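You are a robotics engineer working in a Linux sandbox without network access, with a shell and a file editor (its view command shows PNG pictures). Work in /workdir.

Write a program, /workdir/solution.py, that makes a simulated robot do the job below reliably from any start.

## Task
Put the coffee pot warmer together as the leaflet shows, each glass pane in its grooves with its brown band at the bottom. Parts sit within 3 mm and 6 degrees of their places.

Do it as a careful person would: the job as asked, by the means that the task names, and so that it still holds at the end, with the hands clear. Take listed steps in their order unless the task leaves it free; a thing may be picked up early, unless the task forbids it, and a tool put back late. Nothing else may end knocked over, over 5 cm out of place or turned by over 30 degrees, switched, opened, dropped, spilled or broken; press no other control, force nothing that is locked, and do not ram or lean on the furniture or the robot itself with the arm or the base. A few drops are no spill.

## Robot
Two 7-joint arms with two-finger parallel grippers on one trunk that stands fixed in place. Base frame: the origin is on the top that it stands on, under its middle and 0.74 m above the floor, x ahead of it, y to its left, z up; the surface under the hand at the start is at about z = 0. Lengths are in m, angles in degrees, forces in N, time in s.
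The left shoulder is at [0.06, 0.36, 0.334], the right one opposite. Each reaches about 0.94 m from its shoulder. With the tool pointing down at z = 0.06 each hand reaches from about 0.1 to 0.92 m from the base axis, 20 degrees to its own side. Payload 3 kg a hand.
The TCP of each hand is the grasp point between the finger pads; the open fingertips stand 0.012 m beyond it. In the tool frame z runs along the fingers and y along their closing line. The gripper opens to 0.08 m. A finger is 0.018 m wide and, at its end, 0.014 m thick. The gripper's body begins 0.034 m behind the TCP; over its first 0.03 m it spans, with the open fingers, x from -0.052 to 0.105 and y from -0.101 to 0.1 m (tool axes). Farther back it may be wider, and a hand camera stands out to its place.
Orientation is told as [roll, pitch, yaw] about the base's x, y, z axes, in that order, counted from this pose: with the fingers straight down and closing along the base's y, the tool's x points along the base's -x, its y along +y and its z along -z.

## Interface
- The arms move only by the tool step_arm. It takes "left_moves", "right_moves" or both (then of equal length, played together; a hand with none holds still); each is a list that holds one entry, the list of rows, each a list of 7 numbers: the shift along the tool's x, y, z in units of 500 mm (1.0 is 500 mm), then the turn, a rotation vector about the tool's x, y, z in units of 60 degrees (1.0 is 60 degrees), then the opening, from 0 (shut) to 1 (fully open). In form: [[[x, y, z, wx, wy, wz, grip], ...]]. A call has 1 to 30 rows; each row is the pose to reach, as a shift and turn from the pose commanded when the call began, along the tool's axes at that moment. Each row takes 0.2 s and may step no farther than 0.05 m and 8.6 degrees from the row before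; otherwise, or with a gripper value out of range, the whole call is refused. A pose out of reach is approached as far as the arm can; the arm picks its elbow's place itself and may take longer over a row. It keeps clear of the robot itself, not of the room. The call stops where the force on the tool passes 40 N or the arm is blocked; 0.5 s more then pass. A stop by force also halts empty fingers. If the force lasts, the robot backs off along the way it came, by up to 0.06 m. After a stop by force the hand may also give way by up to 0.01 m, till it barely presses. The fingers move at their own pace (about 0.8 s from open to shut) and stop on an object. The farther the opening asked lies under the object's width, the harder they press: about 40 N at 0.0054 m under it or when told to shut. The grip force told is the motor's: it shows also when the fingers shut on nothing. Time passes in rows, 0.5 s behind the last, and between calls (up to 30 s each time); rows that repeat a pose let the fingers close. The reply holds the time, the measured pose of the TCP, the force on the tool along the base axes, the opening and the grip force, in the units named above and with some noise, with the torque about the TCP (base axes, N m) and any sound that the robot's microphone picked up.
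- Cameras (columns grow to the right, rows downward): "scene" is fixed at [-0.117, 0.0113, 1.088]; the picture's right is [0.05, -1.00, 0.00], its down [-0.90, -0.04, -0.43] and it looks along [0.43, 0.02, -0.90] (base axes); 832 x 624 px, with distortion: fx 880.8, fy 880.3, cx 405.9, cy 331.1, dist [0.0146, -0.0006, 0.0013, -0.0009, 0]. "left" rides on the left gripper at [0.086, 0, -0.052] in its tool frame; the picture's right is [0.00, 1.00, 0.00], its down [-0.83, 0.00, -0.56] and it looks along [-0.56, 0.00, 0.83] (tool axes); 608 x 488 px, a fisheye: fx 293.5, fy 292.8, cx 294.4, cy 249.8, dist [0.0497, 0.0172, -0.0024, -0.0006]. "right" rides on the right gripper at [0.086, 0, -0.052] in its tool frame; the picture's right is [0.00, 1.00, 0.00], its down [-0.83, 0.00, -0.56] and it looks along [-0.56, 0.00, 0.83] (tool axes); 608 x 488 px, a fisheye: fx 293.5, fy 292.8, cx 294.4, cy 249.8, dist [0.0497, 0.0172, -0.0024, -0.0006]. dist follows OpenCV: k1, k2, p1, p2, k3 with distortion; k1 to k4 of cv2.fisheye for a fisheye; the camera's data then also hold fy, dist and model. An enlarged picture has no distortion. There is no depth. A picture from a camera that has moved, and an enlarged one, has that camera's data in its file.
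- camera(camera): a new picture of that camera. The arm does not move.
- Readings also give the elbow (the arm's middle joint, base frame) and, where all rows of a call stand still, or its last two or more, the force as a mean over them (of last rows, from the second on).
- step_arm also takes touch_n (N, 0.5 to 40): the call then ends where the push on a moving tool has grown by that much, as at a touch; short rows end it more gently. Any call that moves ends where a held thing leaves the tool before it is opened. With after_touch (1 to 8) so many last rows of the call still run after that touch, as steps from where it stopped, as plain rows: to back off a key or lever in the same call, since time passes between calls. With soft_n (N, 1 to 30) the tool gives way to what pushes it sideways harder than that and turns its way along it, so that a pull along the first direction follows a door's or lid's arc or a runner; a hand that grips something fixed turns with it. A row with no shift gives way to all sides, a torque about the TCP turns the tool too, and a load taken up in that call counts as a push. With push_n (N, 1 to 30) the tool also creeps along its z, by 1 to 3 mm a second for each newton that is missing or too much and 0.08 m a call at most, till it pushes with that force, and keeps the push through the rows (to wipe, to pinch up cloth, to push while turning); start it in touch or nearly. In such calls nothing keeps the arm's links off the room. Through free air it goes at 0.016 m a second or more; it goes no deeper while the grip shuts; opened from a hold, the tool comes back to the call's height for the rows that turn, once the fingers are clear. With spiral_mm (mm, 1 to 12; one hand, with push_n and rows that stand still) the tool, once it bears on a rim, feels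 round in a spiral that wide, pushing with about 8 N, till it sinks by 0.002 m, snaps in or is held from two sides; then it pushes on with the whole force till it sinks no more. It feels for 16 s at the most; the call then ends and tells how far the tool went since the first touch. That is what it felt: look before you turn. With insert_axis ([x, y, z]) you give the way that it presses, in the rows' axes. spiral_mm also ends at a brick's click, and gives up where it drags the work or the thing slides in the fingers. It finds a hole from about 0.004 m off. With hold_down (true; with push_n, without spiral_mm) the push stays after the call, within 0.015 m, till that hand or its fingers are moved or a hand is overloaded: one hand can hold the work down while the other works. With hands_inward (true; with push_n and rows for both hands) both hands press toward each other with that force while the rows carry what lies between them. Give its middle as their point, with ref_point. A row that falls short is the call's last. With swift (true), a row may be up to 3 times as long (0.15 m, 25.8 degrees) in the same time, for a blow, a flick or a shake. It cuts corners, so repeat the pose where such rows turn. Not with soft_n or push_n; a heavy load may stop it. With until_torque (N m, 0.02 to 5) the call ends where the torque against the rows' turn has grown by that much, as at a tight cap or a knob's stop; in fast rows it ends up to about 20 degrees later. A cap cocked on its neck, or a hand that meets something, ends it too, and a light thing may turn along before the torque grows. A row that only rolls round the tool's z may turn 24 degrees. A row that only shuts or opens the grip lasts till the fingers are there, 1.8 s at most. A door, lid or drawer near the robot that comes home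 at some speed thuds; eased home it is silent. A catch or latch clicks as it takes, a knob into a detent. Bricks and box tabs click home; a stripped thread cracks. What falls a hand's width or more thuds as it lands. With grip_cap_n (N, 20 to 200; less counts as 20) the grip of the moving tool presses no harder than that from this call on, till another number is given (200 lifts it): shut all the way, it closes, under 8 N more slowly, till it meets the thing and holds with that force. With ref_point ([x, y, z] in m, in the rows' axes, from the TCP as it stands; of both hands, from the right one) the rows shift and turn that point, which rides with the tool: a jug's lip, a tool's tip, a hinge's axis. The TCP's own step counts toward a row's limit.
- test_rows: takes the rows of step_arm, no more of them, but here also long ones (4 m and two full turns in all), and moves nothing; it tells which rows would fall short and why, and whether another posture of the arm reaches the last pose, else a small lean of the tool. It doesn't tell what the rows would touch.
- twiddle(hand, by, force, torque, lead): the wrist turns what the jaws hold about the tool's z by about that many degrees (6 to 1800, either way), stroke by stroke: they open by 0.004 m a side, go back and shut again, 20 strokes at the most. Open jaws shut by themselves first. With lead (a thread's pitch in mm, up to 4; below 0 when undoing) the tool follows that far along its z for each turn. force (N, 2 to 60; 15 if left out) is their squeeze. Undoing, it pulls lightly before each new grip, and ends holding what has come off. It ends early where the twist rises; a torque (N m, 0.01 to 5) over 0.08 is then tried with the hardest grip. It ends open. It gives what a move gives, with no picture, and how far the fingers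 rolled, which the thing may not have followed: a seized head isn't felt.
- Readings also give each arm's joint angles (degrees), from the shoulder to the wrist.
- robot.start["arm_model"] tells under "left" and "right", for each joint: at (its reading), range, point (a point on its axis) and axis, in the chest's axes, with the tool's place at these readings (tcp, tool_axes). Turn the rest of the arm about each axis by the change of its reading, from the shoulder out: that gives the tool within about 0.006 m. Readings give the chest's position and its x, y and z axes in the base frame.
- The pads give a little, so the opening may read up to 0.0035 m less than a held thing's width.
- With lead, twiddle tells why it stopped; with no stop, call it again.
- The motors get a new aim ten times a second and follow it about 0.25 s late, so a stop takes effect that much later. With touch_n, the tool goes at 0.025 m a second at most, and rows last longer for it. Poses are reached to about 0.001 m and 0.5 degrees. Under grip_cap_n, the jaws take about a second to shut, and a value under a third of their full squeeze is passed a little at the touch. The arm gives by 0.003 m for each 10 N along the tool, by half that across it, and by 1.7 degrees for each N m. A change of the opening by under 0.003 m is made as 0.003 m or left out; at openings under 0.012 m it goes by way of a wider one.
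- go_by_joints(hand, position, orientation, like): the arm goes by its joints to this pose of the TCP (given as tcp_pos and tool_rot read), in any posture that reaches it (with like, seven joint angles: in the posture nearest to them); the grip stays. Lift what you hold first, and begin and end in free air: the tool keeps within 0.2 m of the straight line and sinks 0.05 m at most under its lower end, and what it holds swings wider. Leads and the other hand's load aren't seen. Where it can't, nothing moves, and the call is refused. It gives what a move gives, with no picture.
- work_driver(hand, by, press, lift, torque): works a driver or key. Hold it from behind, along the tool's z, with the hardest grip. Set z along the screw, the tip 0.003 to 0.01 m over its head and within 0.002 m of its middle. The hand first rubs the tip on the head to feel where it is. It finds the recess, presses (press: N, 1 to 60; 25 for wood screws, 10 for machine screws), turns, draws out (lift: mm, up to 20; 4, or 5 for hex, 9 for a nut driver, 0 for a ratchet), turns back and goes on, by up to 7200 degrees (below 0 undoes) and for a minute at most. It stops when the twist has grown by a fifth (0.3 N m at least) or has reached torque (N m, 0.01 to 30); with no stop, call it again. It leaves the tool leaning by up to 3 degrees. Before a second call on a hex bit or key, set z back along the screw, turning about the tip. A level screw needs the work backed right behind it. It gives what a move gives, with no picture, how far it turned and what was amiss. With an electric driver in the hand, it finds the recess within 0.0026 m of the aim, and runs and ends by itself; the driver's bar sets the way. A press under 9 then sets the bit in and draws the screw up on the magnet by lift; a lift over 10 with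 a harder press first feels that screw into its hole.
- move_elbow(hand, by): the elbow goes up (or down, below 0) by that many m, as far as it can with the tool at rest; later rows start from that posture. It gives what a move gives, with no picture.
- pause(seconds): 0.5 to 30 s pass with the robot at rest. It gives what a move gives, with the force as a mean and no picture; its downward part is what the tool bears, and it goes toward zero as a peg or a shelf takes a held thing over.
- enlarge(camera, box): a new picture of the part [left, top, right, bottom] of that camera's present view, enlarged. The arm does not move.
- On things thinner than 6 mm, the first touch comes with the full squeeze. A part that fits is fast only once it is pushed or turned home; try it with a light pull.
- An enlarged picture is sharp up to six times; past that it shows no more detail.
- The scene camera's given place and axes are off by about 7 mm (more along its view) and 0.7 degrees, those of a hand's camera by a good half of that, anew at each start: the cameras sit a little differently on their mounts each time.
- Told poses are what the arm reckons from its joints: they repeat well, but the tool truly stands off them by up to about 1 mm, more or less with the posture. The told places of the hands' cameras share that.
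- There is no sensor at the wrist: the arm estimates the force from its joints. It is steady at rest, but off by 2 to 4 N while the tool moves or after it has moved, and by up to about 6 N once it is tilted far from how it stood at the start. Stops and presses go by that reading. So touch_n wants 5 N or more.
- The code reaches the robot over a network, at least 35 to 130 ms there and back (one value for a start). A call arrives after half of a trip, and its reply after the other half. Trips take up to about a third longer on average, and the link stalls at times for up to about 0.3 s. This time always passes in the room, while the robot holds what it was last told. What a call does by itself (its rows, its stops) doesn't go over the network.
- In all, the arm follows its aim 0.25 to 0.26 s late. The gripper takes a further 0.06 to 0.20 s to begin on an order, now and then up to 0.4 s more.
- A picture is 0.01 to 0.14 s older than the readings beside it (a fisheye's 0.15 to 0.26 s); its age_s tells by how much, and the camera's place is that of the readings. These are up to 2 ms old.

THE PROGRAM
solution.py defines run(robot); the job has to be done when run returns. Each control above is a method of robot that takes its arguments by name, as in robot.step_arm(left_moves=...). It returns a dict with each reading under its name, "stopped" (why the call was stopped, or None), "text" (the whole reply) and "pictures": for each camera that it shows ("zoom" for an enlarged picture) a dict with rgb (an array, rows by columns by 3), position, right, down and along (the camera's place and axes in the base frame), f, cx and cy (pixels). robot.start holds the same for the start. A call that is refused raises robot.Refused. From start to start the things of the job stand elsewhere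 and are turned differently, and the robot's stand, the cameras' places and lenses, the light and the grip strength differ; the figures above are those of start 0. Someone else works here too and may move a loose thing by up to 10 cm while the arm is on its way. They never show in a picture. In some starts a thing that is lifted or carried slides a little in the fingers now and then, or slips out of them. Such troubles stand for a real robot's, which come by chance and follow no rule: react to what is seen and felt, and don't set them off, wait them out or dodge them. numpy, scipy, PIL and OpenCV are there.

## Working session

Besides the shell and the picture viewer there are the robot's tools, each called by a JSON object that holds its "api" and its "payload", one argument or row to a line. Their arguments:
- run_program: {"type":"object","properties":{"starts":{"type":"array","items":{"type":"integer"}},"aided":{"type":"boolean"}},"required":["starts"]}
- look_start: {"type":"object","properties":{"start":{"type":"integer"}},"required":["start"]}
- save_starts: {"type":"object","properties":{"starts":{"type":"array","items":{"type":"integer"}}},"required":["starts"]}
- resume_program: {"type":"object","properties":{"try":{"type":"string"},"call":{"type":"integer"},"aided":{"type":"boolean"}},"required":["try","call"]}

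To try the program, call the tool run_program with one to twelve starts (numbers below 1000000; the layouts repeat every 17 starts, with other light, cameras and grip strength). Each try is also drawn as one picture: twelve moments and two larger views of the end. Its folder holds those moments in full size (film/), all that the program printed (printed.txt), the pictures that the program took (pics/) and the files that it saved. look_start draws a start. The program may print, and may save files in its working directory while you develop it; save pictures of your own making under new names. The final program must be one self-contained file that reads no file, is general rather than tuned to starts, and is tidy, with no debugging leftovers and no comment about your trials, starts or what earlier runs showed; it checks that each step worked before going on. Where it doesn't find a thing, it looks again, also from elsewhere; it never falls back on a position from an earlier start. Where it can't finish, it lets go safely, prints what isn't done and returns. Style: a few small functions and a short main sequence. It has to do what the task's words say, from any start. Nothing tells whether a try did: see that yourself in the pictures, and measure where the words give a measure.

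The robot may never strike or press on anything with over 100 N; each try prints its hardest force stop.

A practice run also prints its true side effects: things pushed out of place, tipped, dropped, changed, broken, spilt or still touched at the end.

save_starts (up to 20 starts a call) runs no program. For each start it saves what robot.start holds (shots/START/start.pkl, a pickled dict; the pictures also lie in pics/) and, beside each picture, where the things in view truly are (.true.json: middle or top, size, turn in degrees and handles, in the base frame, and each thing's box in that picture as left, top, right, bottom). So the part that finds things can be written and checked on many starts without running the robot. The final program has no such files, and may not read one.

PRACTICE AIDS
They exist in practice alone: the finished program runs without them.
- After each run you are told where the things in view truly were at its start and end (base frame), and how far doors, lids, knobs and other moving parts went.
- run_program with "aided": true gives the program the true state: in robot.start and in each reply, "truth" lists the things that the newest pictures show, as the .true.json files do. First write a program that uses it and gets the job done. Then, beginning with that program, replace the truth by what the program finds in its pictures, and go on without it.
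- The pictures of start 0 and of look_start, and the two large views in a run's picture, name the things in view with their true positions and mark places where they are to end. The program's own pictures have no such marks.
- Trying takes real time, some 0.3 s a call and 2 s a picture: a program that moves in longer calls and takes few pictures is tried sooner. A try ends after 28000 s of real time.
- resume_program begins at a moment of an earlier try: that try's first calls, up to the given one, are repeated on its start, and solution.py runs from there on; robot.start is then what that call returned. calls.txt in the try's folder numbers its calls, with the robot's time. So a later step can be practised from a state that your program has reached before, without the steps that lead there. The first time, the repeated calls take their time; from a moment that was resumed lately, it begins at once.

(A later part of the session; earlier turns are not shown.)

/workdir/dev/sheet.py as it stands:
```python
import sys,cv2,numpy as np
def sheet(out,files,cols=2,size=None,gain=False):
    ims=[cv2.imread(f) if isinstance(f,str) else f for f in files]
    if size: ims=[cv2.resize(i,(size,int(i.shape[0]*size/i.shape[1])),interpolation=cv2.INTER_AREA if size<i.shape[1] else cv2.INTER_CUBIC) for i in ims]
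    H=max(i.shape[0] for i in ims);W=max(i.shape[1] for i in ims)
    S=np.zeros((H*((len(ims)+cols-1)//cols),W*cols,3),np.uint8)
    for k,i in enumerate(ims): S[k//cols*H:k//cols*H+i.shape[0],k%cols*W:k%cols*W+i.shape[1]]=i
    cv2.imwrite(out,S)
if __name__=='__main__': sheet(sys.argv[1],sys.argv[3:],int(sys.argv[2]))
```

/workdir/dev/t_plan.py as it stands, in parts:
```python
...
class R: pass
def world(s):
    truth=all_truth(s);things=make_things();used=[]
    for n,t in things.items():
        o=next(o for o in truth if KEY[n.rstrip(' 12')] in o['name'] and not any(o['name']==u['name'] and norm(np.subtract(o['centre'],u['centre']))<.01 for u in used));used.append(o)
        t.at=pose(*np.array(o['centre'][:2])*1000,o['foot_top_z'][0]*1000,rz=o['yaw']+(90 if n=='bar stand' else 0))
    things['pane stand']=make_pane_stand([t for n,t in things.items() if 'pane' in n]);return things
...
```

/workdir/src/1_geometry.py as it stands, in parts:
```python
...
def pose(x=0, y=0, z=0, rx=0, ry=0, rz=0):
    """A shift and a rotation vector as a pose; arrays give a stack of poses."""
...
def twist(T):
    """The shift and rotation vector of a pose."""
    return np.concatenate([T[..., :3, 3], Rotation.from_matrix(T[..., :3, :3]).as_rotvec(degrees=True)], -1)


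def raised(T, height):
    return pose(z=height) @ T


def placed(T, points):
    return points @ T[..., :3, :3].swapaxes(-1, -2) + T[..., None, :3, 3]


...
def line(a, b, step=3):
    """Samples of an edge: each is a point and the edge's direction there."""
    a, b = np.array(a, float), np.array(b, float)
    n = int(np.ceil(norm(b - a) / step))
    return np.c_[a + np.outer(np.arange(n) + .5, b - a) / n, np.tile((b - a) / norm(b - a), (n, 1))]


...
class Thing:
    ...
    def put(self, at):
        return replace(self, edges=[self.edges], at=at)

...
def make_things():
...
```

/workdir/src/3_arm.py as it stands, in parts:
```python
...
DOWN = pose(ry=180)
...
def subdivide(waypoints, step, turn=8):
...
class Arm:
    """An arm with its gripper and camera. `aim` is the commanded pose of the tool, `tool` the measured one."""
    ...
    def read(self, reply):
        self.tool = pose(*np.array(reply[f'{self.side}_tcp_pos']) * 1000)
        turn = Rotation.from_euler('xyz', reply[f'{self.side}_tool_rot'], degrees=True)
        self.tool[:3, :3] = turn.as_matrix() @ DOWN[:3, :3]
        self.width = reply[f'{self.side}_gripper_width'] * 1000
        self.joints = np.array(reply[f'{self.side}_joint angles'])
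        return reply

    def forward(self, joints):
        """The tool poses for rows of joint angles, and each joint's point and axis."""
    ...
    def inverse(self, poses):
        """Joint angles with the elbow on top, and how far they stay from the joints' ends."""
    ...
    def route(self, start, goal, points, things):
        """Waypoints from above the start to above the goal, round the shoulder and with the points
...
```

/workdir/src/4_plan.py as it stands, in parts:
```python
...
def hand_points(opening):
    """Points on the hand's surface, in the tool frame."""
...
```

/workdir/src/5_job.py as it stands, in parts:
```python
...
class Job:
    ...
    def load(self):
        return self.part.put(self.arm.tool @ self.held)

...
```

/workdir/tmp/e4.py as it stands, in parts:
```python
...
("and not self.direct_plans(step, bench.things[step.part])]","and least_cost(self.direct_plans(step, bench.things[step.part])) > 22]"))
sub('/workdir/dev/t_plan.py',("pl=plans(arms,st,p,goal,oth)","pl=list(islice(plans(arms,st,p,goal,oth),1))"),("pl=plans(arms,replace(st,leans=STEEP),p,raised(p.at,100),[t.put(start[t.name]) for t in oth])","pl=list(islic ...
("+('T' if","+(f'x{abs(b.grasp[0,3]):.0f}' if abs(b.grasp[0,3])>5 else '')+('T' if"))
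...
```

```bash
cd /workdir; ls runs/015_start48/pics | head -30; ls runs/015_start48/pics | wc -l; ls runs/015_start48/film; sed -n 78,106p runs/015_start48/calls.txt; sed -n 14,42p runs/015_start48/log.txt | cut -c1-170
```

```text
000_left.json
000_left.png
000_right.json
000_right.png
000_scene.json
000_scene.png
013_zoom.json
013_zoom.png
024_zoom.json
024_zoom.png
031_zoom.json
031_zoom.png
038_zoom.json
038_zoom.png
044_zoom.json
044_zoom.png
048_zoom.json
048_zoom.png
051_zoom.json
051_zoom.png
055_zoom.json
055_zoom.png
065_zoom.json
065_zoom.png
069_zoom.json
069_zoom.png
072_zoom.json
072_zoom.png
076_zoom.json
076_zoom.png
102
00_0s.png
01_26s.png
02_50s.png
03_82s.png
04_127s.png
05_161s.png
06_191s.png
07_242s.png
08_288s.png
09_368s.png
10_462s.png
11_603s.png
78 155.4 s step_arm
79 156.4 s step_arm
80 161.2 s step_arm
81 162.4 s pause
82 162.5 s enlarge
83 168.1 s step_arm
84 169.5 s step_arm
85 170.6 s step_arm
86 171.6 s step_arm
87 172.6 s step_arm
88 173.4 s step_arm
89 174.9 s move_elbow
90 176.0 s pause
91 176.1 s enlarge
92 177.7 s test_rows
93 180.9 s step_arm
94 182.0 s pause
95 182.1 s enlarge
96 186.1 s step_arm
97 187.2 s pause
98 187.2 s enlarge
99 188.5 s step_arm
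100 189.9 s step_arm
101 190.9 s step_arm
102 191.8 s step_arm
103 197.1 s step_arm
104 198.2 s pause
105 198.3 s enlarge
106 199.7 s step_arm
[96s c63]   v12 settle base 0.76 d[ 1.85 -2.32  4.2  -0.59 -0.04 -0.14] err[ 2.2  1.1 -0.8] tilt0
[96s c63]   v9 settle base 0.80 d[-0.11 -0.1   0.06 -0.02  0.08 -0.04] err[-0.6  0.2 -4.9] tilt0
[96s c63]   v10 settle base 0.79 d[ 0.    0.   -0.03  0.01  0.03  0.03] err[-0.7  0.3 -5. ] tilt0
[96s c63]   v11 settle base 0.79 d[0.14 0.04 0.09 0.06 0.01 0.01] err[-0.7  0.4 -4.9] tilt0
[96s c63]   v12 settle base 0.76 d[-0.27  0.08 -0.18 -0.03  0.17 -0.01] err[-0.8  0.1 -5.2] tilt0
[96s c63] mount left [ 0.47 -2.33  4.06 -0.2   0.48  0.32]
[96s c63]   search frame 0.76 at[ 299.8  -297.91    0.05  -93.89] err[ 0.8 -0.9  0.1] tilt0
[96s c63]   search leaflet 0.77 at[ 539.72 -211.45   -0.    -88.83] err[  1.7  -5.4 -67.6] tilt0
[96s c63]   search bar stand 0.72 at[ 176.14 -270.78    0.19   -0.02] err[ 1.1 -0.8  0.2] tilt0
[96s c63]   search long pane 1 0.66 at[359.59  96.87   5.83  91.73] err[ 1.4 -1.1 -0.2] tilt0
[96s c63]   search long pane 2 0.63 at[399.18  98.08   5.78 -88.12] err[ 1.1 -0.9 -0.2] tilt0
[96s c63]   search short pane 1 0.67 at[319.54  95.15   5.93 -88.33] err[ 1.4 -0.8 -0.1] tilt0
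[96s c63]   search short pane 2 0.66 at[278.85  94.16   5.91  91.61] err[ 0.9 -0.8 -0.1] tilt0
[96s c63]   search cup 0.66 at[188.47 148.95  -0.04   0.  ] err[-0.5 -1.  -0. ] tilt0
[96s c63]   search tealight 0.66 at[81.31 45.53 -0.01 -0.  ] err[ 1.3 -1.5 -0. ] tilt0
[96s c63]   search long bar 0.84 at[361.14 -45.52  -0.12  52.33] err[ 1.1 -0.5 -0.1] tilt0
[96s c63]   search short bar 0.60 at[  42.7  -188.59   -0.05 -148.79] err[ 0.7 -1.6 -0. ] tilt0
[96s c63]   search chimney 0.75 at[320.39 317.33  -0.02   0.  ] err[-0.6 -0.7 -0. ] tilt0
[135s c67] test: right hand would fall short: row 12 (row 12: the arm would meet the robot's body; short by 0.028 m and 0.0 degrees; another posture of the arm reaches th
[148s c72]   v13 settle tealight 0.67 d[-0.09  1.86  0.05 -0.   -0.   -0.  ] err[1.2 0.4 0. ] tilt0
[151s c75]   v14 settle tealight 0.67 d[-0.36 -0.57 -0.24 -0.   -0.    0.  ] err[ 0.9 -0.2 -0.2] tilt0
[155s c78] grip right 0 -> 36.7 F40.8 at[81.8 49.3 23.1]
[156s c79] TOOK tealight ('right', np.float64(24.3), np.float64(60.0), array([ 2.46,  0.  , 22.76,  0.  , 55.  ,  0.  ]))
[162s c82]   v15 find_in_fingers tealight 0.60 d[ 0.71  0.23 -1.18  0.02 -0.   -0.  ] err[ 1.1 -1.1 -1.4] tilt1
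[170s c84]     move True z23.4 off[-0.37  0.29 -0.13] goal F[0.9, 1.5, 1.0] w36.7
[172s c86] grip right 51 -> 50.8 F0.0 at[465.7 268.8  23.3]
[175s c89] elbow [35.3 61.  17.1 72.2 48.3 59.9 59. ]
[176s c91]   v16 settle tealight 0.67 d[-0.06  0.47 -0.01 -0.    0.    0.  ] err[ 2.3 -0.6 -0. ] tilt0
[176s c91] NOTE aside tealight True
```

```bash
cd /workdir; python - <<'E'
import cv2,numpy as np
fs=['runs/015_start48/film/04_127s.png','runs/015_start48/film/05_161s.png','runs/015_start48/film/06_191s.png','runs/015_start48/film/07_242s.png']
ims=[cv2.imread(f) for f in fs];print(ims[0].shape)
ims=[cv2.resize(i,(800,int(800*i.shape[0]/i.shape[1]))) for i in ims]
cv2.imwrite('tmp/show.png',np.vstack([np.hstack(ims[:2]),np.hstack(ims[2:])]))
E
```

```text
(400, 640, 3)
```

View /workdir/tmp/show.png

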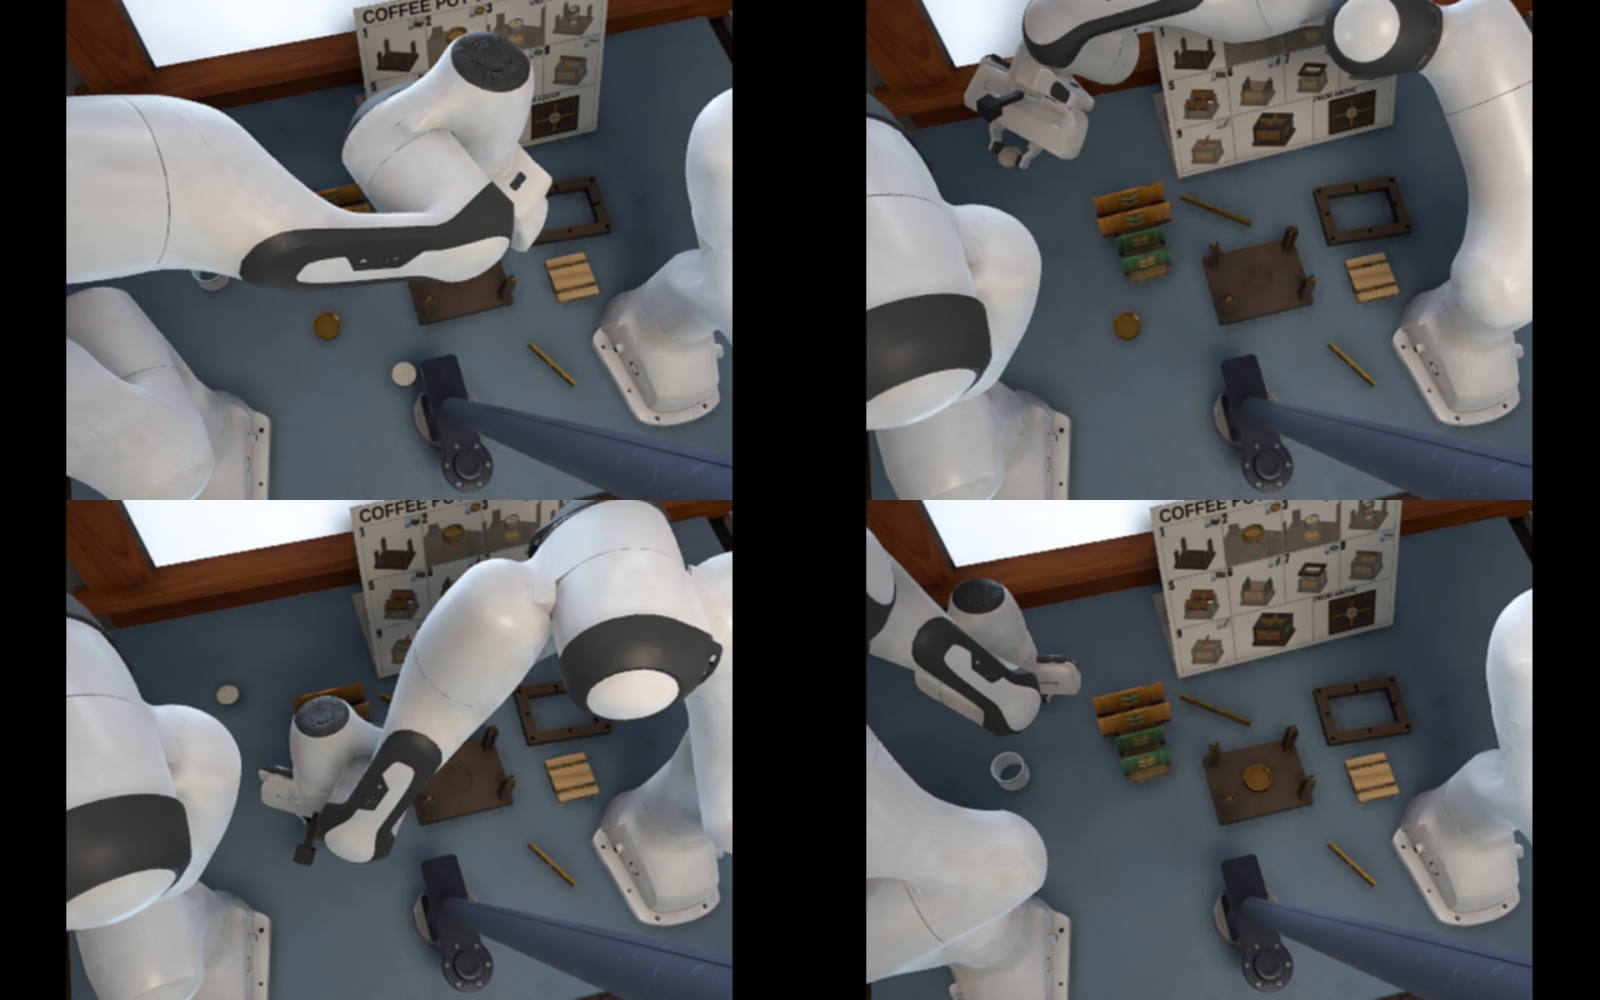

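```bash
cd /workdir; sed -n 83,94p runs/015_start43/calls.txt; echo; sed -n 354,364p runs/015_start43/calls.txt; python - <<'E'
import pickle
for n in (14,15,16,17):
    d=pickle.load(open(f'runs/015_start43/v{n:03d}.pkl','rb'))
    print(n,[t['name'] for t in d['truth']], [ (t['centre'],t['yaw']) for t in d['truth'] if 'leaf' in t['name']])
for n in (14,15,16,17,18,19):
    d=pickle.load(open(f'runs/015_start48/v{n:03d}.pkl','rb'))
    print(n,len(d['truth']), [ (t['centre'],t['yaw'],t.get('size')) for t in d['truth'] if 'leaf' in t['name']], d['last']['right_elbow'])
E
```

```text
83 151.5 s step_arm
84 152.5 s pause
85 152.6 s enlarge
86 156.1 s step_arm
87 160.8 s go_by_joints
88 161.5 s step_arm
89 161.7 s test_rows
90 166.8 s step_arm
91 171.4 s step_arm
92 172.4 s pause
93 172.5 s enlarge
94 177.3 s step_arm

354 591.4 s move_elbow
355 592.4 s pause
356 592.5 s enlarge
357 595.1 s step_arm
358 601.8 s go_by_joints
359 602.5 s step_arm
360 602.8 s test_rows
361 607.9 s step_arm
362 612.7 s step_arm
363 613.7 s pause
364 613.8 s enlarge
14 ['brass candle cup', 'white tealight', 'short glass chimney', 'short green glass pane', 'short green glass pane', 'long orange glass pane', 'long orange glass pane', 'bronze crown frame', 'long brass grate bar', 'short brass grate bar', 'beech bar stand', 'bronze warmer base', 'beech pane stand', 'leaflet'] [([0.541, -0.035, 0.133], -92.0)]
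15 ['brass candle cup', 'white tealight', 'short glass chimney', 'short green glass pane', 'short green glass pane', 'long orange glass pane', 'long orange glass pane', 'bronze crown frame', 'long brass grate bar', 'short brass grate bar', 'beech pane stand', 'leaflet'] [([0.541, -0.035, 0.133], -92.0)]
16 ['brass candle cup', 'white tealight', 'short glass chimney', 'short green glass pane', 'short green glass pane', 'long orange glass pane', 'long orange glass pane', 'bronze crown frame', 'long brass grate bar', 'short brass grate bar', 'beech pane stand', 'leaflet'] [([0.541, -0.035, 0.133], -92.0)]
17 ['brass candle cup', 'white tealight', 'short glass chimney', 'short green glass pane', 'short green glass pane', 'long orange glass pane', 'long orange glass pane', 'bronze crown frame', 'long brass grate bar', 'short brass grate bar', 'beech pane stand', 'bronze warmer base', 'leaflet', 'beech bar stand'] [([0.543, -0.031, 0.133], -92.0)]
14 13 [] [0.2849, -0.1581, 0.4569]
15 12 [] [0.342, -0.2241, 0.4279]
16 12 [] [0.3029, -0.159, 0.4179]
17 13 [] [0.1241, -0.2031, 0.6131]
18 13 [] [0.1499, -0.1529, 0.5698]
19 14 [([0.546, -0.203, 0.133], -87.0, [0.42, 0.193, 0.265])] [0.0571, -0.3421, 0.6598]
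```

```bash
cd /workdir; cat dev/off.py; cat dev/t_plan.py
```

```text
"""offline helpers: load src modules + saved pictures"""
import pickle,glob,sys,time,os
sys.path.insert(0,'/workdir/dev')
for f in sorted(glob.glob('/workdir/src/[0-9]_*.py')): exec(compile(open(f).read(),f,'exec'))
from sheet import sheet
np.set_printoptions(suppress=True,linewidth=200,precision=2)
class FakeArm:
    def __init__(s): s.mount=pose();s.table_colour=None
def toolpose(l,h):
    T=pose(*np.array(l[h+'_tcp_pos'])*1000);T[:3,:3]=Rotation.from_euler('xyz',l[h+'_tool_rot'],degrees=True).as_matrix()@np.diag([-1.,1,-1]);return T
def load(f,arms):
    d=pickle.load(open(f,'rb'));l=d['last'];p=d['pic']
    h=min(('left','right'),key=lambda h:norm(np.array(l[h+'_tcp_pos'])-p['position']))
    a=arms.setdefault(h,FakeArm());a.tool=toolpose(l,h);a.width=l[h+'_gripper_width']*1000
    v=View(p,a);v.last=l;v.raw=p['rgb']
    if a.table_colour is None: a.table_colour=np.median(v.rgb.reshape(-1,3),0)+4
    return v
def overlay(v,things,others=None,z=2,raw=None):
    im=cv2.resize((v.raw if raw is None else raw)[...,::-1],None,fx=z,fy=z,interpolation=cv2.INTER_CUBIC)
    for t in things:
        e=visible_edges(t,v,[o for o in (things if others is None else others) if o is not t])
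        if len(e):
            uv=v.project(placed(t.at,e[:,:3]))[0];w=v.edge_points(e,t.at,.15)[2]
            for p,ww in zip(uv,w): cv2.circle(im,tuple(((p+.5)*z*16-8).astype(int)),10*z,(0,255,0) if ww>.4 else (0,0,255),-1,cv2.LINE_AA,4)
    return im
KEY={'base':'warmer base','frame':'crown','leaflet':'leaflet','bar stand':'bar stand','long pane':'orange','short pane':'green','cup':'candle cup','tealight':'tealight','long bar':'long brass','short bar':'short brass','chimney':'chimney'}
def truth_err(t,truth):
    key=KEY[t.name.rstrip(' 12')];c=[o for o in truth if key in o['name']]
    if not c: return None
    o=min(c,key=lambda o:norm(np.array(o['centre'][:2])*1000-t.at[:2,3]))
    yaw=np.degrees(np.arctan2(t.at[1,0],t.at[0,0]))
    return np.r_[t.at[:2,3]-np.array(o['centre'][:2])*1000,t.at[2,3]-o['foot_top_z'][0]*1000,0 if t.tubes else (yaw-o['yaw']+45)%90-45]
def sdir(s): return f'/workdir/runs/00{4 if s<9 else 5}_start{17+s}'
def all_truth(s):
    out={}
    for f in glob.glob(sdir(s)+'/survey*.pkl'):
        for o in pickle.load(open(f,'rb'))['last']['truth']: out[o['name'],tuple(o['centre'])]=o
    for o in pickle.load(open(sdir(s)+'/truth0.pkl','rb')): out[o['name'],tuple(o['centre'])]=o
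    return list(out.values())
exec(open('/workdir/dev/off.py').read())
class R: pass
def world(s):
    truth=all_truth(s);things=make_things();used=[]
    for n,t in things.items():
        o=next(o for o in truth if KEY[n.rstrip(' 12')] in o['name'] and not any(o['name']==u['name'] and norm(np.subtract(o['centre'],u['centre']))<.01 for u in used));used.append(o)
        t.at=pose(*np.array(o['centre'][:2])*1000,o['foot_top_z'][0]*1000,rz=o['yaw']+(90 if n=='bar stand' else 0))
    things['pane stand']=make_pane_stand([t for n,t in things.items() if 'pane' in n]);return things
if __name__=='__main__':
  for s in map(int,sys.argv[1:]):
    r=R();r.start=pickle.load(open(f'/workdir/shots/{s}/start.pkl','rb'));arms=[Arm(r,'left'),Arm(r,'right')];things=world(s);fix=make_robot();out=[];t0=time.time()
    def desc(b): lean=np.degrees(np.arccos(-b.grasp[2,2]));return f'{b.arm.side[0]}{b.cost:.0f}'+(f'/{lean:.0f}°' if lean>1 else '')+(f'x{abs(b.grasp[0,3]):.0f}' if abs(b.grasp[0,3])>5 else '')+('T' if abs(b.spin[0,1])>.1 and 'bar' in st.part else '')
    start={n:t.at for n,t in things.items()}
    for st in STEPS:
        p=things[st.part];oth=[t for t in things.values() if t is not p];goal=things['base'].at@st.goal
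        pl=list(islice(plans(arms,st,p,goal,oth),1))
        o=desc(pl[0]) if pl else '-'
        if not pl or pl[0].cost>15:
            pl=list(islice(plans(arms,replace(st,leans=LEANS),p,raised(p.at,100),[t.put(start[t.name]) for t in oth]),1));o=st.part.upper()+f'({o}; early {desc(pl[0]) if pl else None})'
        out.append(o);p.at=goal
    print(s,' '.join(out),f'{time.time()-t0:.0f}s',flush=True)
```

```bash
cd /workdir; export OMP_NUM_THREADS=1; cat > dev/t_links.py <<'E'
exec(open('/workdir/dev/t_plan.py').read().split("if __name__")[0])
r=R();r.start=pickle.load(open('/workdir/shots/14/start.pkl','rb'));arms={'left':Arm(r,'left'),'right':Arm(r,'right')}
leaf=make_things()['leaflet'].put(pose(539,-208,rz=-89))
for n in (15,16,17):
    d=pickle.load(open(f'runs/015_start48/v{n:03d}.pkl','rb'));a=arms['right'];q=np.array([d['last']['right_joint angles']])
    T,p,ax=a.forward(q);print(n,q,T[0,:3,3]);print(p[0].T)
    q2=a.inverse(T)[0];p2=a.forward(q2)[1];print(q2);print(p2[0].T)
    for P in (p[0],p2[0]):
        seg=P[3]+np.linspace(0,1,20)[:,None]*(P[5]-P[3])
        pl=placed(inv(leaf.at),seg);print('forearm',min(norm(pl-np.clip(pl,l,h),axis=1).min() for l,h in leaf.boxes))
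E
python dev/t_links.py
```

```text
15 [[14.6 62.9 47.4 78.3 17.6 53.6 76.4]] [467.53 267.47 148.25]
[[  60.1    60.1   332.31  341.67  518.88  518.88  525.56]
 [-360.   -360.   -289.07 -223.84   95.59   95.59  209.53]
 [ 333.9   333.9   477.87  428.17  283.93  283.93  205.47]]
[[46.   51.55  0.   74.96 61.16 69.46 59.39]]
[[  60.1    60.1   231.97  267.64  516.12  516.12  525.56]
 [-360.   -360.   -181.96 -145.    112.31  112.31  209.53]
 [ 333.9   333.9   530.42  465.83  303.67  303.67  205.47]]
forearm 137.00242738164184
forearm 159.25812502262147
16 [[35.2 61.  17.2 72.2 48.2 59.8 59.1]] [466.65 269.18  73.76]
[[  60.1    60.1   285.92  303.13  513.96  513.96  524.21]
 [-360.   -360.   -200.67 -158.65  113.22  113.22  210.78]
 [ 333.9   333.9   487.11  418.19  228.77  228.77  131.01]]
[[46.45 59.78  0.   71.03 63.11 66.81 54.96]]
[[  60.1    60.1   248.2   276.85  514.24  514.24  524.21]
 [-360.   -360.   -162.07 -131.91  117.8   117.8   210.78]
 [ 333.9   333.9   492.95  421.67  233.16  233.16  131.01]]
forearm 130.8989543404216
forearm 137.40205491229048
17 [[ 62.2  16.8  12.  134.1  17.8  27.7  87.7]] [189.32 148.46 116.77]
[[  60.1    60.1   102.68  123.54  179.75  179.75  207.17]
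 [-360.   -360.   -279.21 -202.83   52.24   52.24  138.01]
 [ 333.9   333.9   636.42  613.15  319.85  319.85  214.61]]
[[ 74.7   16.52   0.   133.66  24.47  28.92  83.04]]
[[  60.1    60.1    83.8   104.67  173.98  173.98  207.17]
 [-360.   -360.   -273.33 -196.99   56.2    56.2   138.01]
 [ 333.9   333.9   636.86  613.45  321.33  321.33  214.61]]
forearm 401.15135864672953
forearm 407.1981259409465
```

```bash
cd /workdir; python - <<'E'
import cv2,numpy as np,glob
fs=sorted(glob.glob('runs/015_start48/film/*.png'))[:8]
ims=[]
for f in fs:
    i=cv2.imread(f)[60:160,280:500];i=cv2.resize(i,None,fx=3.6,fy=3.6,interpolation=cv2.INTER_CUBIC)
    for x in range(0,792,99): cv2.line(i,(x,0),(x,360),(0,255,255),1)
    for y in range(0,360,90): cv2.line(i,(0,y),(792,y),(0,255,255),1)
    cv2.putText(i,f[-11:],(10,340),0,1,(0,0,255),2);ims.append(i)
cv2.imwrite('tmp/show.png',np.vstack([np.hstack(ims[k:k+2]) for k in range(0,8,2)]))
E
```

```text
(no output)
```

View /workdir/tmp/show.png

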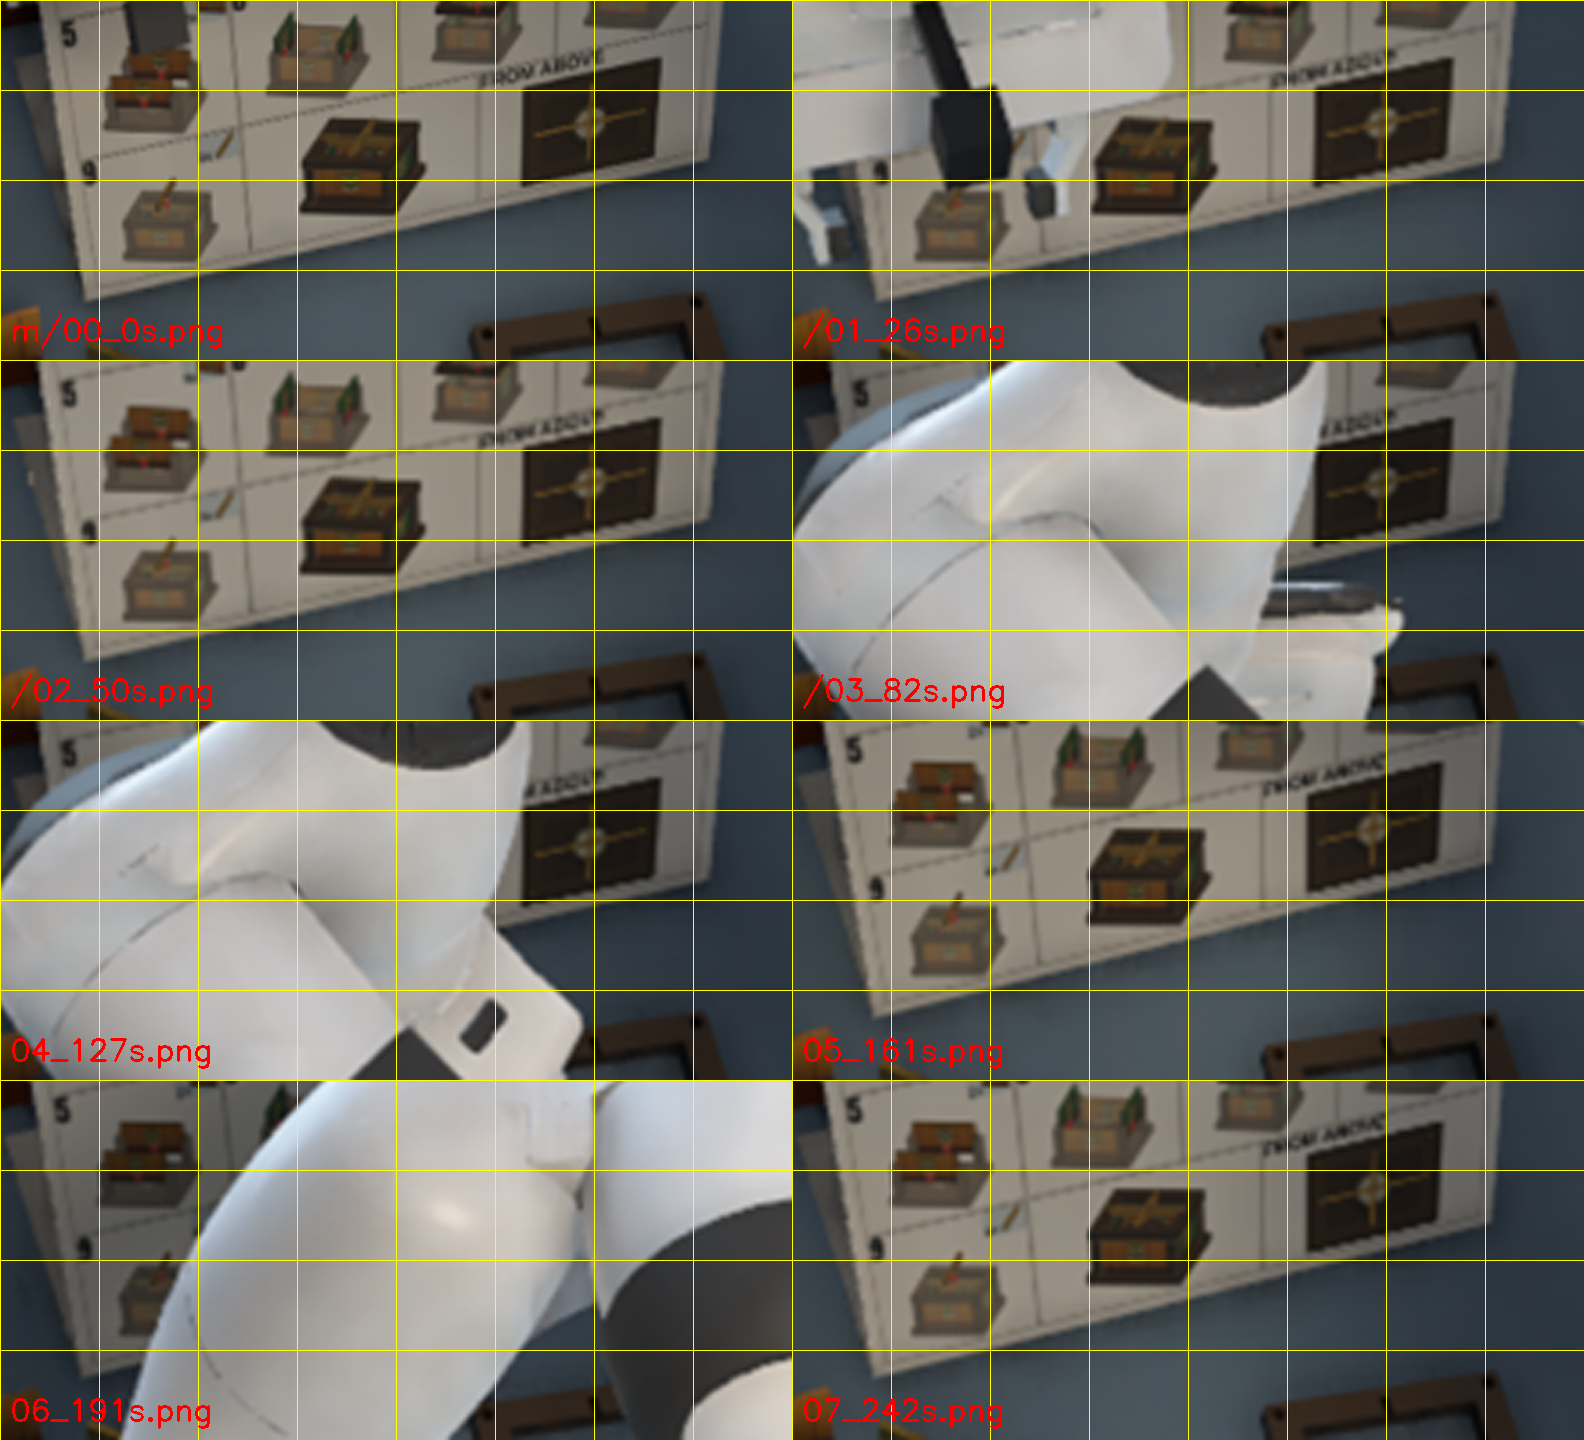

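```bash
cd /workdir; export OMP_NUM_THREADS=1; cat > dev/t_links.py <<'E'
exec(open('/workdir/dev/t_plan.py').read().split("if __name__")[0])
for s,run,n in ((14,48,13),(9,43,17),(9,43,64)):
    r=R();r.start=pickle.load(open(f'/workdir/shots/{s}/start.pkl','rb'));a=Arm(r,'right');W=world(s)
    F=pickle.load(open(f'runs/015_start{run}/fits.pkl','rb'));f=[f for f in F if f[0]==n][0];W['leaflet'].at=dict(f[5])['leaflet'];leaf=W['leaflet']
    d=pickle.load(open(f'runs/015_start{run}/v{n:03d}.pkl','rb'))
    park=pose(-40,735*a.sign,340,rz=105*a.sign)@DOWN;hand=hand_points(55)
    goal=raised(d['tool'],-110)
    way=a.route(park,goal,hand,list(W.values()))
    P=subdivide([park,*way],40);print(len(P),twist(leaf.at))
    for T in P:
        pl=placed(inv(leaf.at)@T,hand);ds=np.min([norm(pl-np.clip(pl,l,h),axis=1) for l,h in leaf.boxes],0)
        if ds.min()<60: print(T[:3,3],'axis',T[:3,2],'x',T[:3,0],'%.0f'%ds.min(),hand[ds.argmin()],placed(T,hand)[ds.argmin()])
E
python dev/t_links.py
```

```text
41 [ 539.72 -211.45   -0.     -0.01   -0.03  -88.83]
[ 451.96 -492.2   186.99] axis [-0.33  0.26 -0.91] x [-0.8   0.44  0.42] 57 [-31. 102. -55.] [ 546.44 -432.09  230.  ]
[ 463.4  -459.2   184.64] axis [-0.37  0.24 -0.9 ] x [-0.82  0.37  0.44] 47 [-31. 102. -55.] [ 554.16 -392.88  226.55]
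[ 474.85 -426.2   182.3 ] axis [-0.41  0.23 -0.88] x [-0.83  0.31  0.46] 38 [-31. 102. -55.] [ 561.41 -353.95  223.26]
[ 474.29 -391.26  173.65] axis [-0.44  0.2  -0.87] x [-0.84  0.24  0.48] 33 [-53.  18. -47.] [ 545.28 -396.53  190.23]
[ 473.73 -356.33  165.01] axis [-0.48  0.17 -0.86] x [-0.84  0.18  0.5 ] 26 [-53.  18. -47.] [ 545.29 -356.49  179.88]
[ 473.17 -321.4   156.36] axis [-0.51  0.14 -0.85] x [-0.84  0.12  0.52] 20 [-53.    18.   -56.75] [ 549.86 -317.78  177.82]
[ 472.62 -286.47  147.72] axis [-0.54  0.11 -0.84] x [-0.84  0.05  0.55] 13 [-53.  18. -47.] [ 544.08 -276.33  159.23]
[ 460.32 -253.91  146.59] axis [-0.56  0.06 -0.82] x [-0.82 -0.01  0.57] 22 [-53.   0. -47.] [ 530.57 -256.53  155.31]
[ 448.02 -221.36  145.45] axis [-0.59  0.02 -0.81] x [-0.81 -0.07  0.58] 28 [-53. -18. -86.] [ 542.1  -237.57  183.07]
[ 435.72 -188.81  144.32] axis [-0.61 -0.03 -0.79] x [-0.79 -0.12  0.6 ] 34 [-53.   -18.   -76.25] [ 525.69 -198.25  171.93]
[ 423.42 -156.26  143.19] axis [-0.62 -0.07 -0.78] x [-0.76 -0.18  0.62] 38 [ -46.  -46. -200.] [ 591.19 -178.68  268.01]
[ 401.12 -129.85  144.06] axis [-0.63 -0.13 -0.77] x [-0.73 -0.22  0.64] 49 [ -46.   -46.  -222.5] [ 586.9  -135.72  282.59]
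41 [543.02 -28.73  -0.     0.02   0.01 -92.34]
[ 471.53 -296.13  165.79] axis [ 0.12 -0.28 -0.95] x [-0.22 -0.94  0.25] 39 [ -31. -102.  -55.] [ 570.35 -269.28  228.26]
[ 464.23 -263.63  159.11] axis [ 0.15 -0.27 -0.95] x [-0.09 -0.96  0.26] 19 [ -22. -102.  -34.] [ 561.61 -237.79  202.61]
[ 456.94 -231.14  152.43] axis [ 0.17 -0.25 -0.95] x [ 0.04 -0.96  0.27] 25 [ -22. -102.  -34.] [ 550.49 -192.29  194.64]
[ 449.64 -198.65  145.75] axis [ 0.19 -0.24 -0.95] x [ 0.18 -0.95  0.27] 32 [  22. -102.  -34.] [ 545.38 -189.08  198.54]
[ 433.06 -169.45  145.23] axis [ 0.21 -0.22 -0.95] x [ 0.3  -0.91  0.27] 47 [  22. -102.  -34.] [ 527.22 -146.79  196.83]
43 [544.97 -24.32   0.     0.02   0.01 -91.93]
[ 487.07 -346.29  175.13] axis [-0.06  0.13 -0.99] x [-0.78  0.61  0.13] 51 [  0. 102. -34.] [ 552.83 -271.25  215.18]
[ 488.99 -313.53  167.37] axis [-0.07  0.13 -0.99] x [-0.81  0.58  0.14] 22 [-22. 102. -34.] [ 569.24 -248.35  204.18]
[ 490.9  -280.78  159.61] axis [-0.09  0.13 -0.99] x [-0.83  0.54  0.14] 14 [-22. 102. -34.] [ 568.34 -212.09  196.07]
[ 492.82 -248.03  151.85] axis [-0.1   0.12 -0.99] x [-0.85  0.5   0.15] 11 [-22. 102. -34.] [ 567.29 -175.96  187.98]
[ 488.77 -212.02  149.17] axis [-0.11  0.12 -0.99] x [-0.87  0.46  0.15] 16 [-22. 102. -34.] [ 560.14 -136.63  184.76]
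[ 484.71 -176.01  146.49] axis [-0.12  0.11 -0.99] x [-0.89  0.42  0.16] 21 [-22. 102. -34.] [552.85 -97.45 181.57]
[ 480.66 -139.99  143.81] axis [-0.13  0.11 -0.99] x [-0.91  0.38  0.16] 26 [-22. 102. -34.] [545.41 -58.42 178.4 ]
[ 476.6  -103.98  141.13] axis [-0.14  0.1  -0.98] x [-0.92  0.34  0.17] 30 [-53.  18. -47.] [ 538.74 -109.92  179.15]
[466.38 -72.17 141.  ] axis [-0.15  0.09 -0.98] x [-0.94  0.31  0.17] 39 [-53.  18. -47.] [528.87 -75.77 178.73]
[456.15 -40.35 140.87] axis [-0.16  0.08 -0.98] x [-0.94  0.27  0.18] 48 [-53.  18. -47.] [518.91 -41.6  178.31]
[445.92  -8.53 140.74] axis [-0.17  0.08 -0.98] x [-0.95  0.24  0.18] 57 [-53.  18. -47.] [508.86  -7.43 177.88]
```

```bash
cd /workdir; grep -n "FITTED\|TOOK" runs/015_start40/log.txt | cut -c1-170; sed -n 272,318p runs/015_start40/log.txt | cut -c1-190
```

```text
36:[152s c79] TOOK cup ('right', np.float64(13.8), np.float64(-120.0), array([ 0.62,  0.  , 18.91,  0.  , 12.  ,  0.  ]))
48:[176s c97] FITTED cup [-0.56  0.07  0.    0.    0.    0.  ]
52:[193s c108] TOOK tealight ('right', np.float64(5.8), np.float64(0.0), array([ 0. ,  0. , 14.2,  0. , -0. ,  0. ]))
149:[456s c268] TOOK tealight ('right', np.float64(5.8), np.float64(0.0), array([ 0. ,  0. , 14.2,  0. , -0. ,  0. ]))
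177:[506s c305] FITTED tealight [-0.4   0.21  0.    0.    0.   -0.  ]
181:[532s c320] TOOK chimney ('left', np.float64(5.4), np.float64(-120.0), array([ 0.,  0., 40.,  0., -0.,  0.]))
193:[555s c338] FITTED chimney [-0.24  0.14  0.    0.    0.    0.  ]
197:[585s c353] TOOK long pane 1 ('right', np.float64(5.2), np.float64(180.0), array([  0.,   0.,  63.,   0.,  -0., 180.]))
209:[607s c371] FITTED long pane 1 [ 0.61 -0.96  0.    0.    0.    0.22]
213:[619s c382] TOOK long pane 2 ('right', np.float64(6.5), np.float64(180.0), array([ 0.,  0., 63.,  0., -0.,  0.]))
231:[648s c407] FITTED long pane 2 [0.38 0.06 0.   0.   0.   0.01]
235:[661s c418] TOOK short pane 1 ('right', np.float64(7.5), np.float64(0.0), array([  0.,   0.,  63.,   0.,  -0., 180.]))
247:[683s c436] FITTED short pane 1 [-0.54  0.7   0.    0.    0.    0.04]
251:[702s c448] TOOK short pane 2 ('right', np.float64(29.0), np.float64(0.0), array([26.72,  0.  , 70.99,  0.  , 35.  ,  0.  ]))
263:[730s c467] FITTED short pane 2 [0.16 0.33 0.   0.   0.   0.09]
267:[749s c479] TOOK frame ('right', np.float64(4.6), np.float64(180.0), array([  0. ,  45.5,  14.5,   0. ,  -0. , 180. ]))
279:[771s c497] FITTED frame [-0.3  -0.44  0.    0.    0.    0.08]
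283:[789s c509] TOOK long bar ('right', np.float64(8.0), np.float64(0.0), array([ 0.,  0., 15.,  0., -0.,  0.]))
295:[811s c528] FITTED long bar [-0.78 -0.72  0.    0.    0.    0.17]
299:[827s c539] TOOK short bar ('right', np.float64(8.3), np.float64(0.0), array([ 16.8,   0. ,  15. ,   0. ,  -0. , 180. ]))
413:[1059s c714] TOOK short bar ('right', np.float64(7.8), np.float64(180.0), array([-16.8,   0. ,  15. ,   0. ,  -0. ,   0. ]))
499:[1268s c860] TOOK short bar ('right', np.float64(8.8), np.float64(180.0), array([-16.8,   0. ,  15. ,   0. ,  -0. ,   0. ]))
512:[1288s c877] FITTED short bar [-0.29  0.32  0.    0.    0.    0.05]
[762s c487]     move True z109.1 off[ 0.41  0.17 -0.58] goal F[0.8, 1.4, -1.1] w18.9
[763s c488]     move True z105.1 off[ 0.21  0.27 -0.08] goal F[0.7, 0.9, -1.9] w18.9
[764s c489]     move True z101.4 off[ 0.11 -0.03 -0.58] goal F[0.7, 1.0, -1.5] w18.9
[765s c490]     move True z97.4 off[-0.19  0.17  0.92] goal F[2.2, 2.6, 1.9] w18.9
[767s c492] grip right 32 -> 32.0 F0.0 at[360.5  69.5  98.3]
[770s c495] elbow [ 24.2  14.9  30.1 132.5 -12.9  35.  -26.1]
[771s c497]   v87 fit frame 0.92 d[-0.3  -0.44  0.34 -0.06 -0.06  0.08] err[-0.4 -0.6  0.3] tilt0
[771s c497] FITTED frame [-0.3  -0.44  0.    0.    0.    0.08]
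[781s c502]   v88 settle long bar 0.79 d[-0.01 -0.33 -0.15  0.13 -0.07 -0.01] err[-0.  -0.7 -0.4] tilt0
[784s c505]   v89 settle long bar 0.74 d[ 0.47  0.05 -0.76  0.02 -0.07  0.01] err[-0.1 -1.1 -1.1] tilt0
[788s c508] grip right 0 -> 4.8 F36.5 at[135.6 159.   13.9]
[789s c509] TOOK long bar ('right', np.float64(8.0), np.float64(0.0), array([ 0.,  0., 15.,  0., -0.,  0.]))
[797s c513]   v90 find_in_fingers long bar 0.78 d[-0.64  0.51 -0.97  0.24 -0.    0.14] err[-0.1 -0.1 -0.3] tilt0
[797s c513]   v90 settle frame 0.88 d[-0.23 -0.13  0.37 -0.05 -0.06 -0.01] err[-0.5 -0.4  0.3] tilt0
[800s c517]   v91 find_in_fingers long bar 0.77 d[ 0.25  0.34  0.08  0.22 -0.    0.04] err[ 0.2 -0.6 -0.7] tilt0
[800s c517]   v91 settle frame 0.85 d[ 0.02  0.03 -0.12  0.   -0.02  0.  ] err[-0.5 -0.4  0.2] tilt0
[802s c518]     move True z117.7 off[-0.14 -0.43 -0.45] goal F[1.1, 1.7, 0.7] w4.8
[803s c519]     move True z113.7 off[ 0.16 -0.03 -0.15] goal F[0.0, 0.9, 1.1] w4.8
[804s c520]     move True z109.2 off[-0.04 -0.13  0.25] goal F[0.7, 0.4, 0.9] w4.8
[805s c521]     move True z105.2 off[-0.04  0.17  1.55] goal F[-0.8, 0.4, 3.2] w4.8
[807s c523] grip right 28 -> 27.9 F0.0 at[314.7  70.1 105.3]
[810s c526] elbow [ 23.8  10.6  34.9 137.3 -11.2  34.2 -22.8]
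[811s c528]   v92 fit long bar 0.82 d[-0.48 -0.28  0.38 -0.22  0.02  0.08] err[ 0.3  0.1 -0.4] tilt0
[811s c528] FITTED long bar [-0.78 -0.72  0.    0.    0.    0.17]
[816s c532]   v93 settle short bar 0.55 d[-0.63 -2.19 -1.52  0.14  0.03 -0.34] err[-0.7 -0.6 -1.6] tilt0
[822s c535]   v94 settle short bar 0.65 d[-0.16  0.17 -0.    0.    0.24 -0.33] err[-0.6 -0.4 -1.6] tilt0
[826s c538] grip right 0 -> 4.4 F35.9 at[463.5  34.6  13.6]
[827s c539] TOOK short bar ('right', np.float64(8.3), np.float64(0.0), array([ 16.8,   0. ,  15. ,   0. ,  -0. , 180. ]))
[833s c542]   v95 find_in_fingers short bar 0.83 d[ 0.83 -0.07  0.12  0.06  0.    0.18] err[ 1.1 -0.2 -0.7] tilt1
[833s c542]   v95 settle frame 0.80 d[-0.4  -0.06  0.04  0.01 -0.04  0.03] err[-0.6 -0.   0.2] tilt0
[836s c546]   v96 find_in_fingers short bar 0.82 d[-0.13  0.23 -0.11 -0.04  0.   -0.04] err[ 1.2  0.1 -0.9] tilt1
[836s c546]   v96 settle frame 0.83 d[ 0.14  0.05  0.05  0.01 -0.01 -0.04] err[-0.5 -0.2  0.3] tilt0
[838s c547]     move True z124.6 off[-0.4   0.75  0.35] goal F[2.0, 1.4, 0.2] w4.4
[839s c548]     move True z120.6 off[-0.8   0.25  0.35] goal F[0.7, 0.4, 0.0] w4.4
[840s c549] STOP step_arm stopped in row 4 (right hand): the force on the tool changed by as much as was asked; the commanded pose now lies on the row's line, as far along as the tool got | 
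[840s c549]     move False z112.8 off[ 0.2   0.45 -0.03] goal[0.2  0.45 4.65] F[1.2, 0.1, 0.6] w4.4 q[ 38.5  14.5  21.2 138.9 -10.4  28.1  68. ]
[841s c550] NOTE retry short bar
[845s c553]   v97 find_in_fingers short bar 0.80 d[-1.73 -0.24 -1.42  0.03 -0.   -0.  ] err[ 3.1  0.1 -2.5] tilt1
[845s c553]   v97 settle frame 0.78 d[-0.25 -0.14  0.11 -0.01 -0.02  0.04] err[0.3 0.1 0.4] tilt0
[848s c557]   v98 find_in_fingers short bar 0.79 d[-0.32  0.51 -0.33 -0.13 -0.   -0.02] err[ 3.7 -0.1 -2.4] tilt2
[848s c557]   v98 settle frame 0.83 d[ 0.31  0.04 -0.18  0.02  0.   -0.01] err[ 0.4 -0.2  0.2] tilt0
[850s c558]     move True z126.0 off[-0.37 -0.54  0.01] goal F[1.5, 1.4, 1.2] w4.4
[851s c559]     move True z122.0 off[-0.47  0.06  0.01] goal F[0.8, 1.2, 0.9] w4.4
[853s c560]     move True z109.5 off[0.93 0.56 4.41] goal F[0.9, -1.0, 11.4] w4.4
[854s c561]     move False z113.3 off[0. 0. 0.] goal[1.03 1.26 7.81] F[-0.2, -4.8, 20.9] w4.4 q[ 39.2  14.2  20.7 139.3 -11.6  27.2  69.3]
[855s c562]     move False z121.1 off[0. 0. 0.] goal[-1.07 -1.24 -8.39] F[0.9, 0.4, -2.2] w4.4 q[ 38.1  12.9  22.  139.4  -8.9  29.3  67.1]
[855s c562] NOTE retry short bar
```

```bash
cd /workdir; export OMP_NUM_THREADS=1; python dev/show.py 15:40 95 96 97 98r; grep -n "find_in_fingers short bar" runs/015_start40/log.txt | cut -c1-150 | awk 'NR%3==0'
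```

```text
309:[845s c553]   v97 find_in_fingers short bar 0.80 d[-1.73 -0.24 -1.42  0.03 -0.   -0.  ] err[ 3.1  0.1 -2.5] tilt1
321:[862s c569]   v100 find_in_fingers short bar 0.83 d[-0.12 -0.27  0.16  0.07 -0.   -0.03] err[ 3.  -0.  -1.6] tilt1
338:[884s c588]   v103 find_in_fingers short bar 0.83 d[ 0.33 -0.35  0.27  0.16 -0.   -0.02] err[ 2.4 -0.4 -1.5] tilt1
349:[900s c603]   v106 find_in_fingers short bar 0.83 d[-0.08  0.23 -0.26 -0.12 -0.   -0.01] err[ 2.5 -0.8 -1.5] tilt1
365:[920s c621]   v109 find_in_fingers short bar 0.79 d[ 0.   -0.12  0.03  0.02 -0.   -0.03] err[ 3.4 -0.5 -2.1] tilt1
376:[936s c636]   v112 find_in_fingers short bar 0.83 d[-0.25 -0.06  0.12  0.06 -0.   -0.04] err[ 3.4 -0.2 -1.5] tilt1
393:[958s c655]   v115 find_in_fingers short bar 0.80 d[ 0.07 -0.35 -0.16  0.07 -0.    0.03] err[ 2.7  0.4 -1.5] tilt2
415:[1065s c717]   v124 find_in_fingers short bar 0.83 d[-0.76  0.11  0.68  0.01 -0.    0.19] err[ 1.7  0.4 -0.8] tilt1
427:[1080s c732]   v127 find_in_fingers short bar 0.63 d[-0.21 -0.1  -0.11 -0.22  0.    0.2 ] err[-0.1 -0.2  2.3] tilt2
439:[1098s c747]   v130 find_in_fingers short bar 0.49 d[-0.36 -0.04  0.29 -0.35 -0.    0.06] err[-1.8 -0.2  3.6] tilt1
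445:[1108s c758]   v133 find_in_fingers short bar 0.48 d[-0.08  0.32  0.2  -0.22 -1.    0.2 ] err[-2.3 -0.4  4.5] tilt1
462:[1130s c777]   v136 find_in_fingers short bar 0.53 d[ 0.11 -0.01 -0.43 -0.16  0.    0.08] err[-3.  -0.3  3.7] tilt2
469:[1141s c788]   v139 find_in_fingers short bar 0.73 d[ 1.76 -0.27 -3.29  0.29  0.    0.01] err[-0.5  0.   0.2] tilt2
477:[1153s c798]   v142 find_in_fingers short bar 0.59 d[ 0.26 -0.19 -0.15  0.01  0.   -0.01] err[-2.1 -0.4  2.6] tilt2
484:[1164s c809]   v145 find_in_fingers short bar 0.75 d[ 1.53  0.03 -3.43  0.19  0.    0.11] err[-1.  -0.7 -0.2] tilt2
503:[1277s c867]   v154 find_in_fingers short bar 0.84 d[-0.01  0.34  0.24 -0.11 -0.    0.  ] err[ 1.4 -0.3 -0.8] tilt1
```

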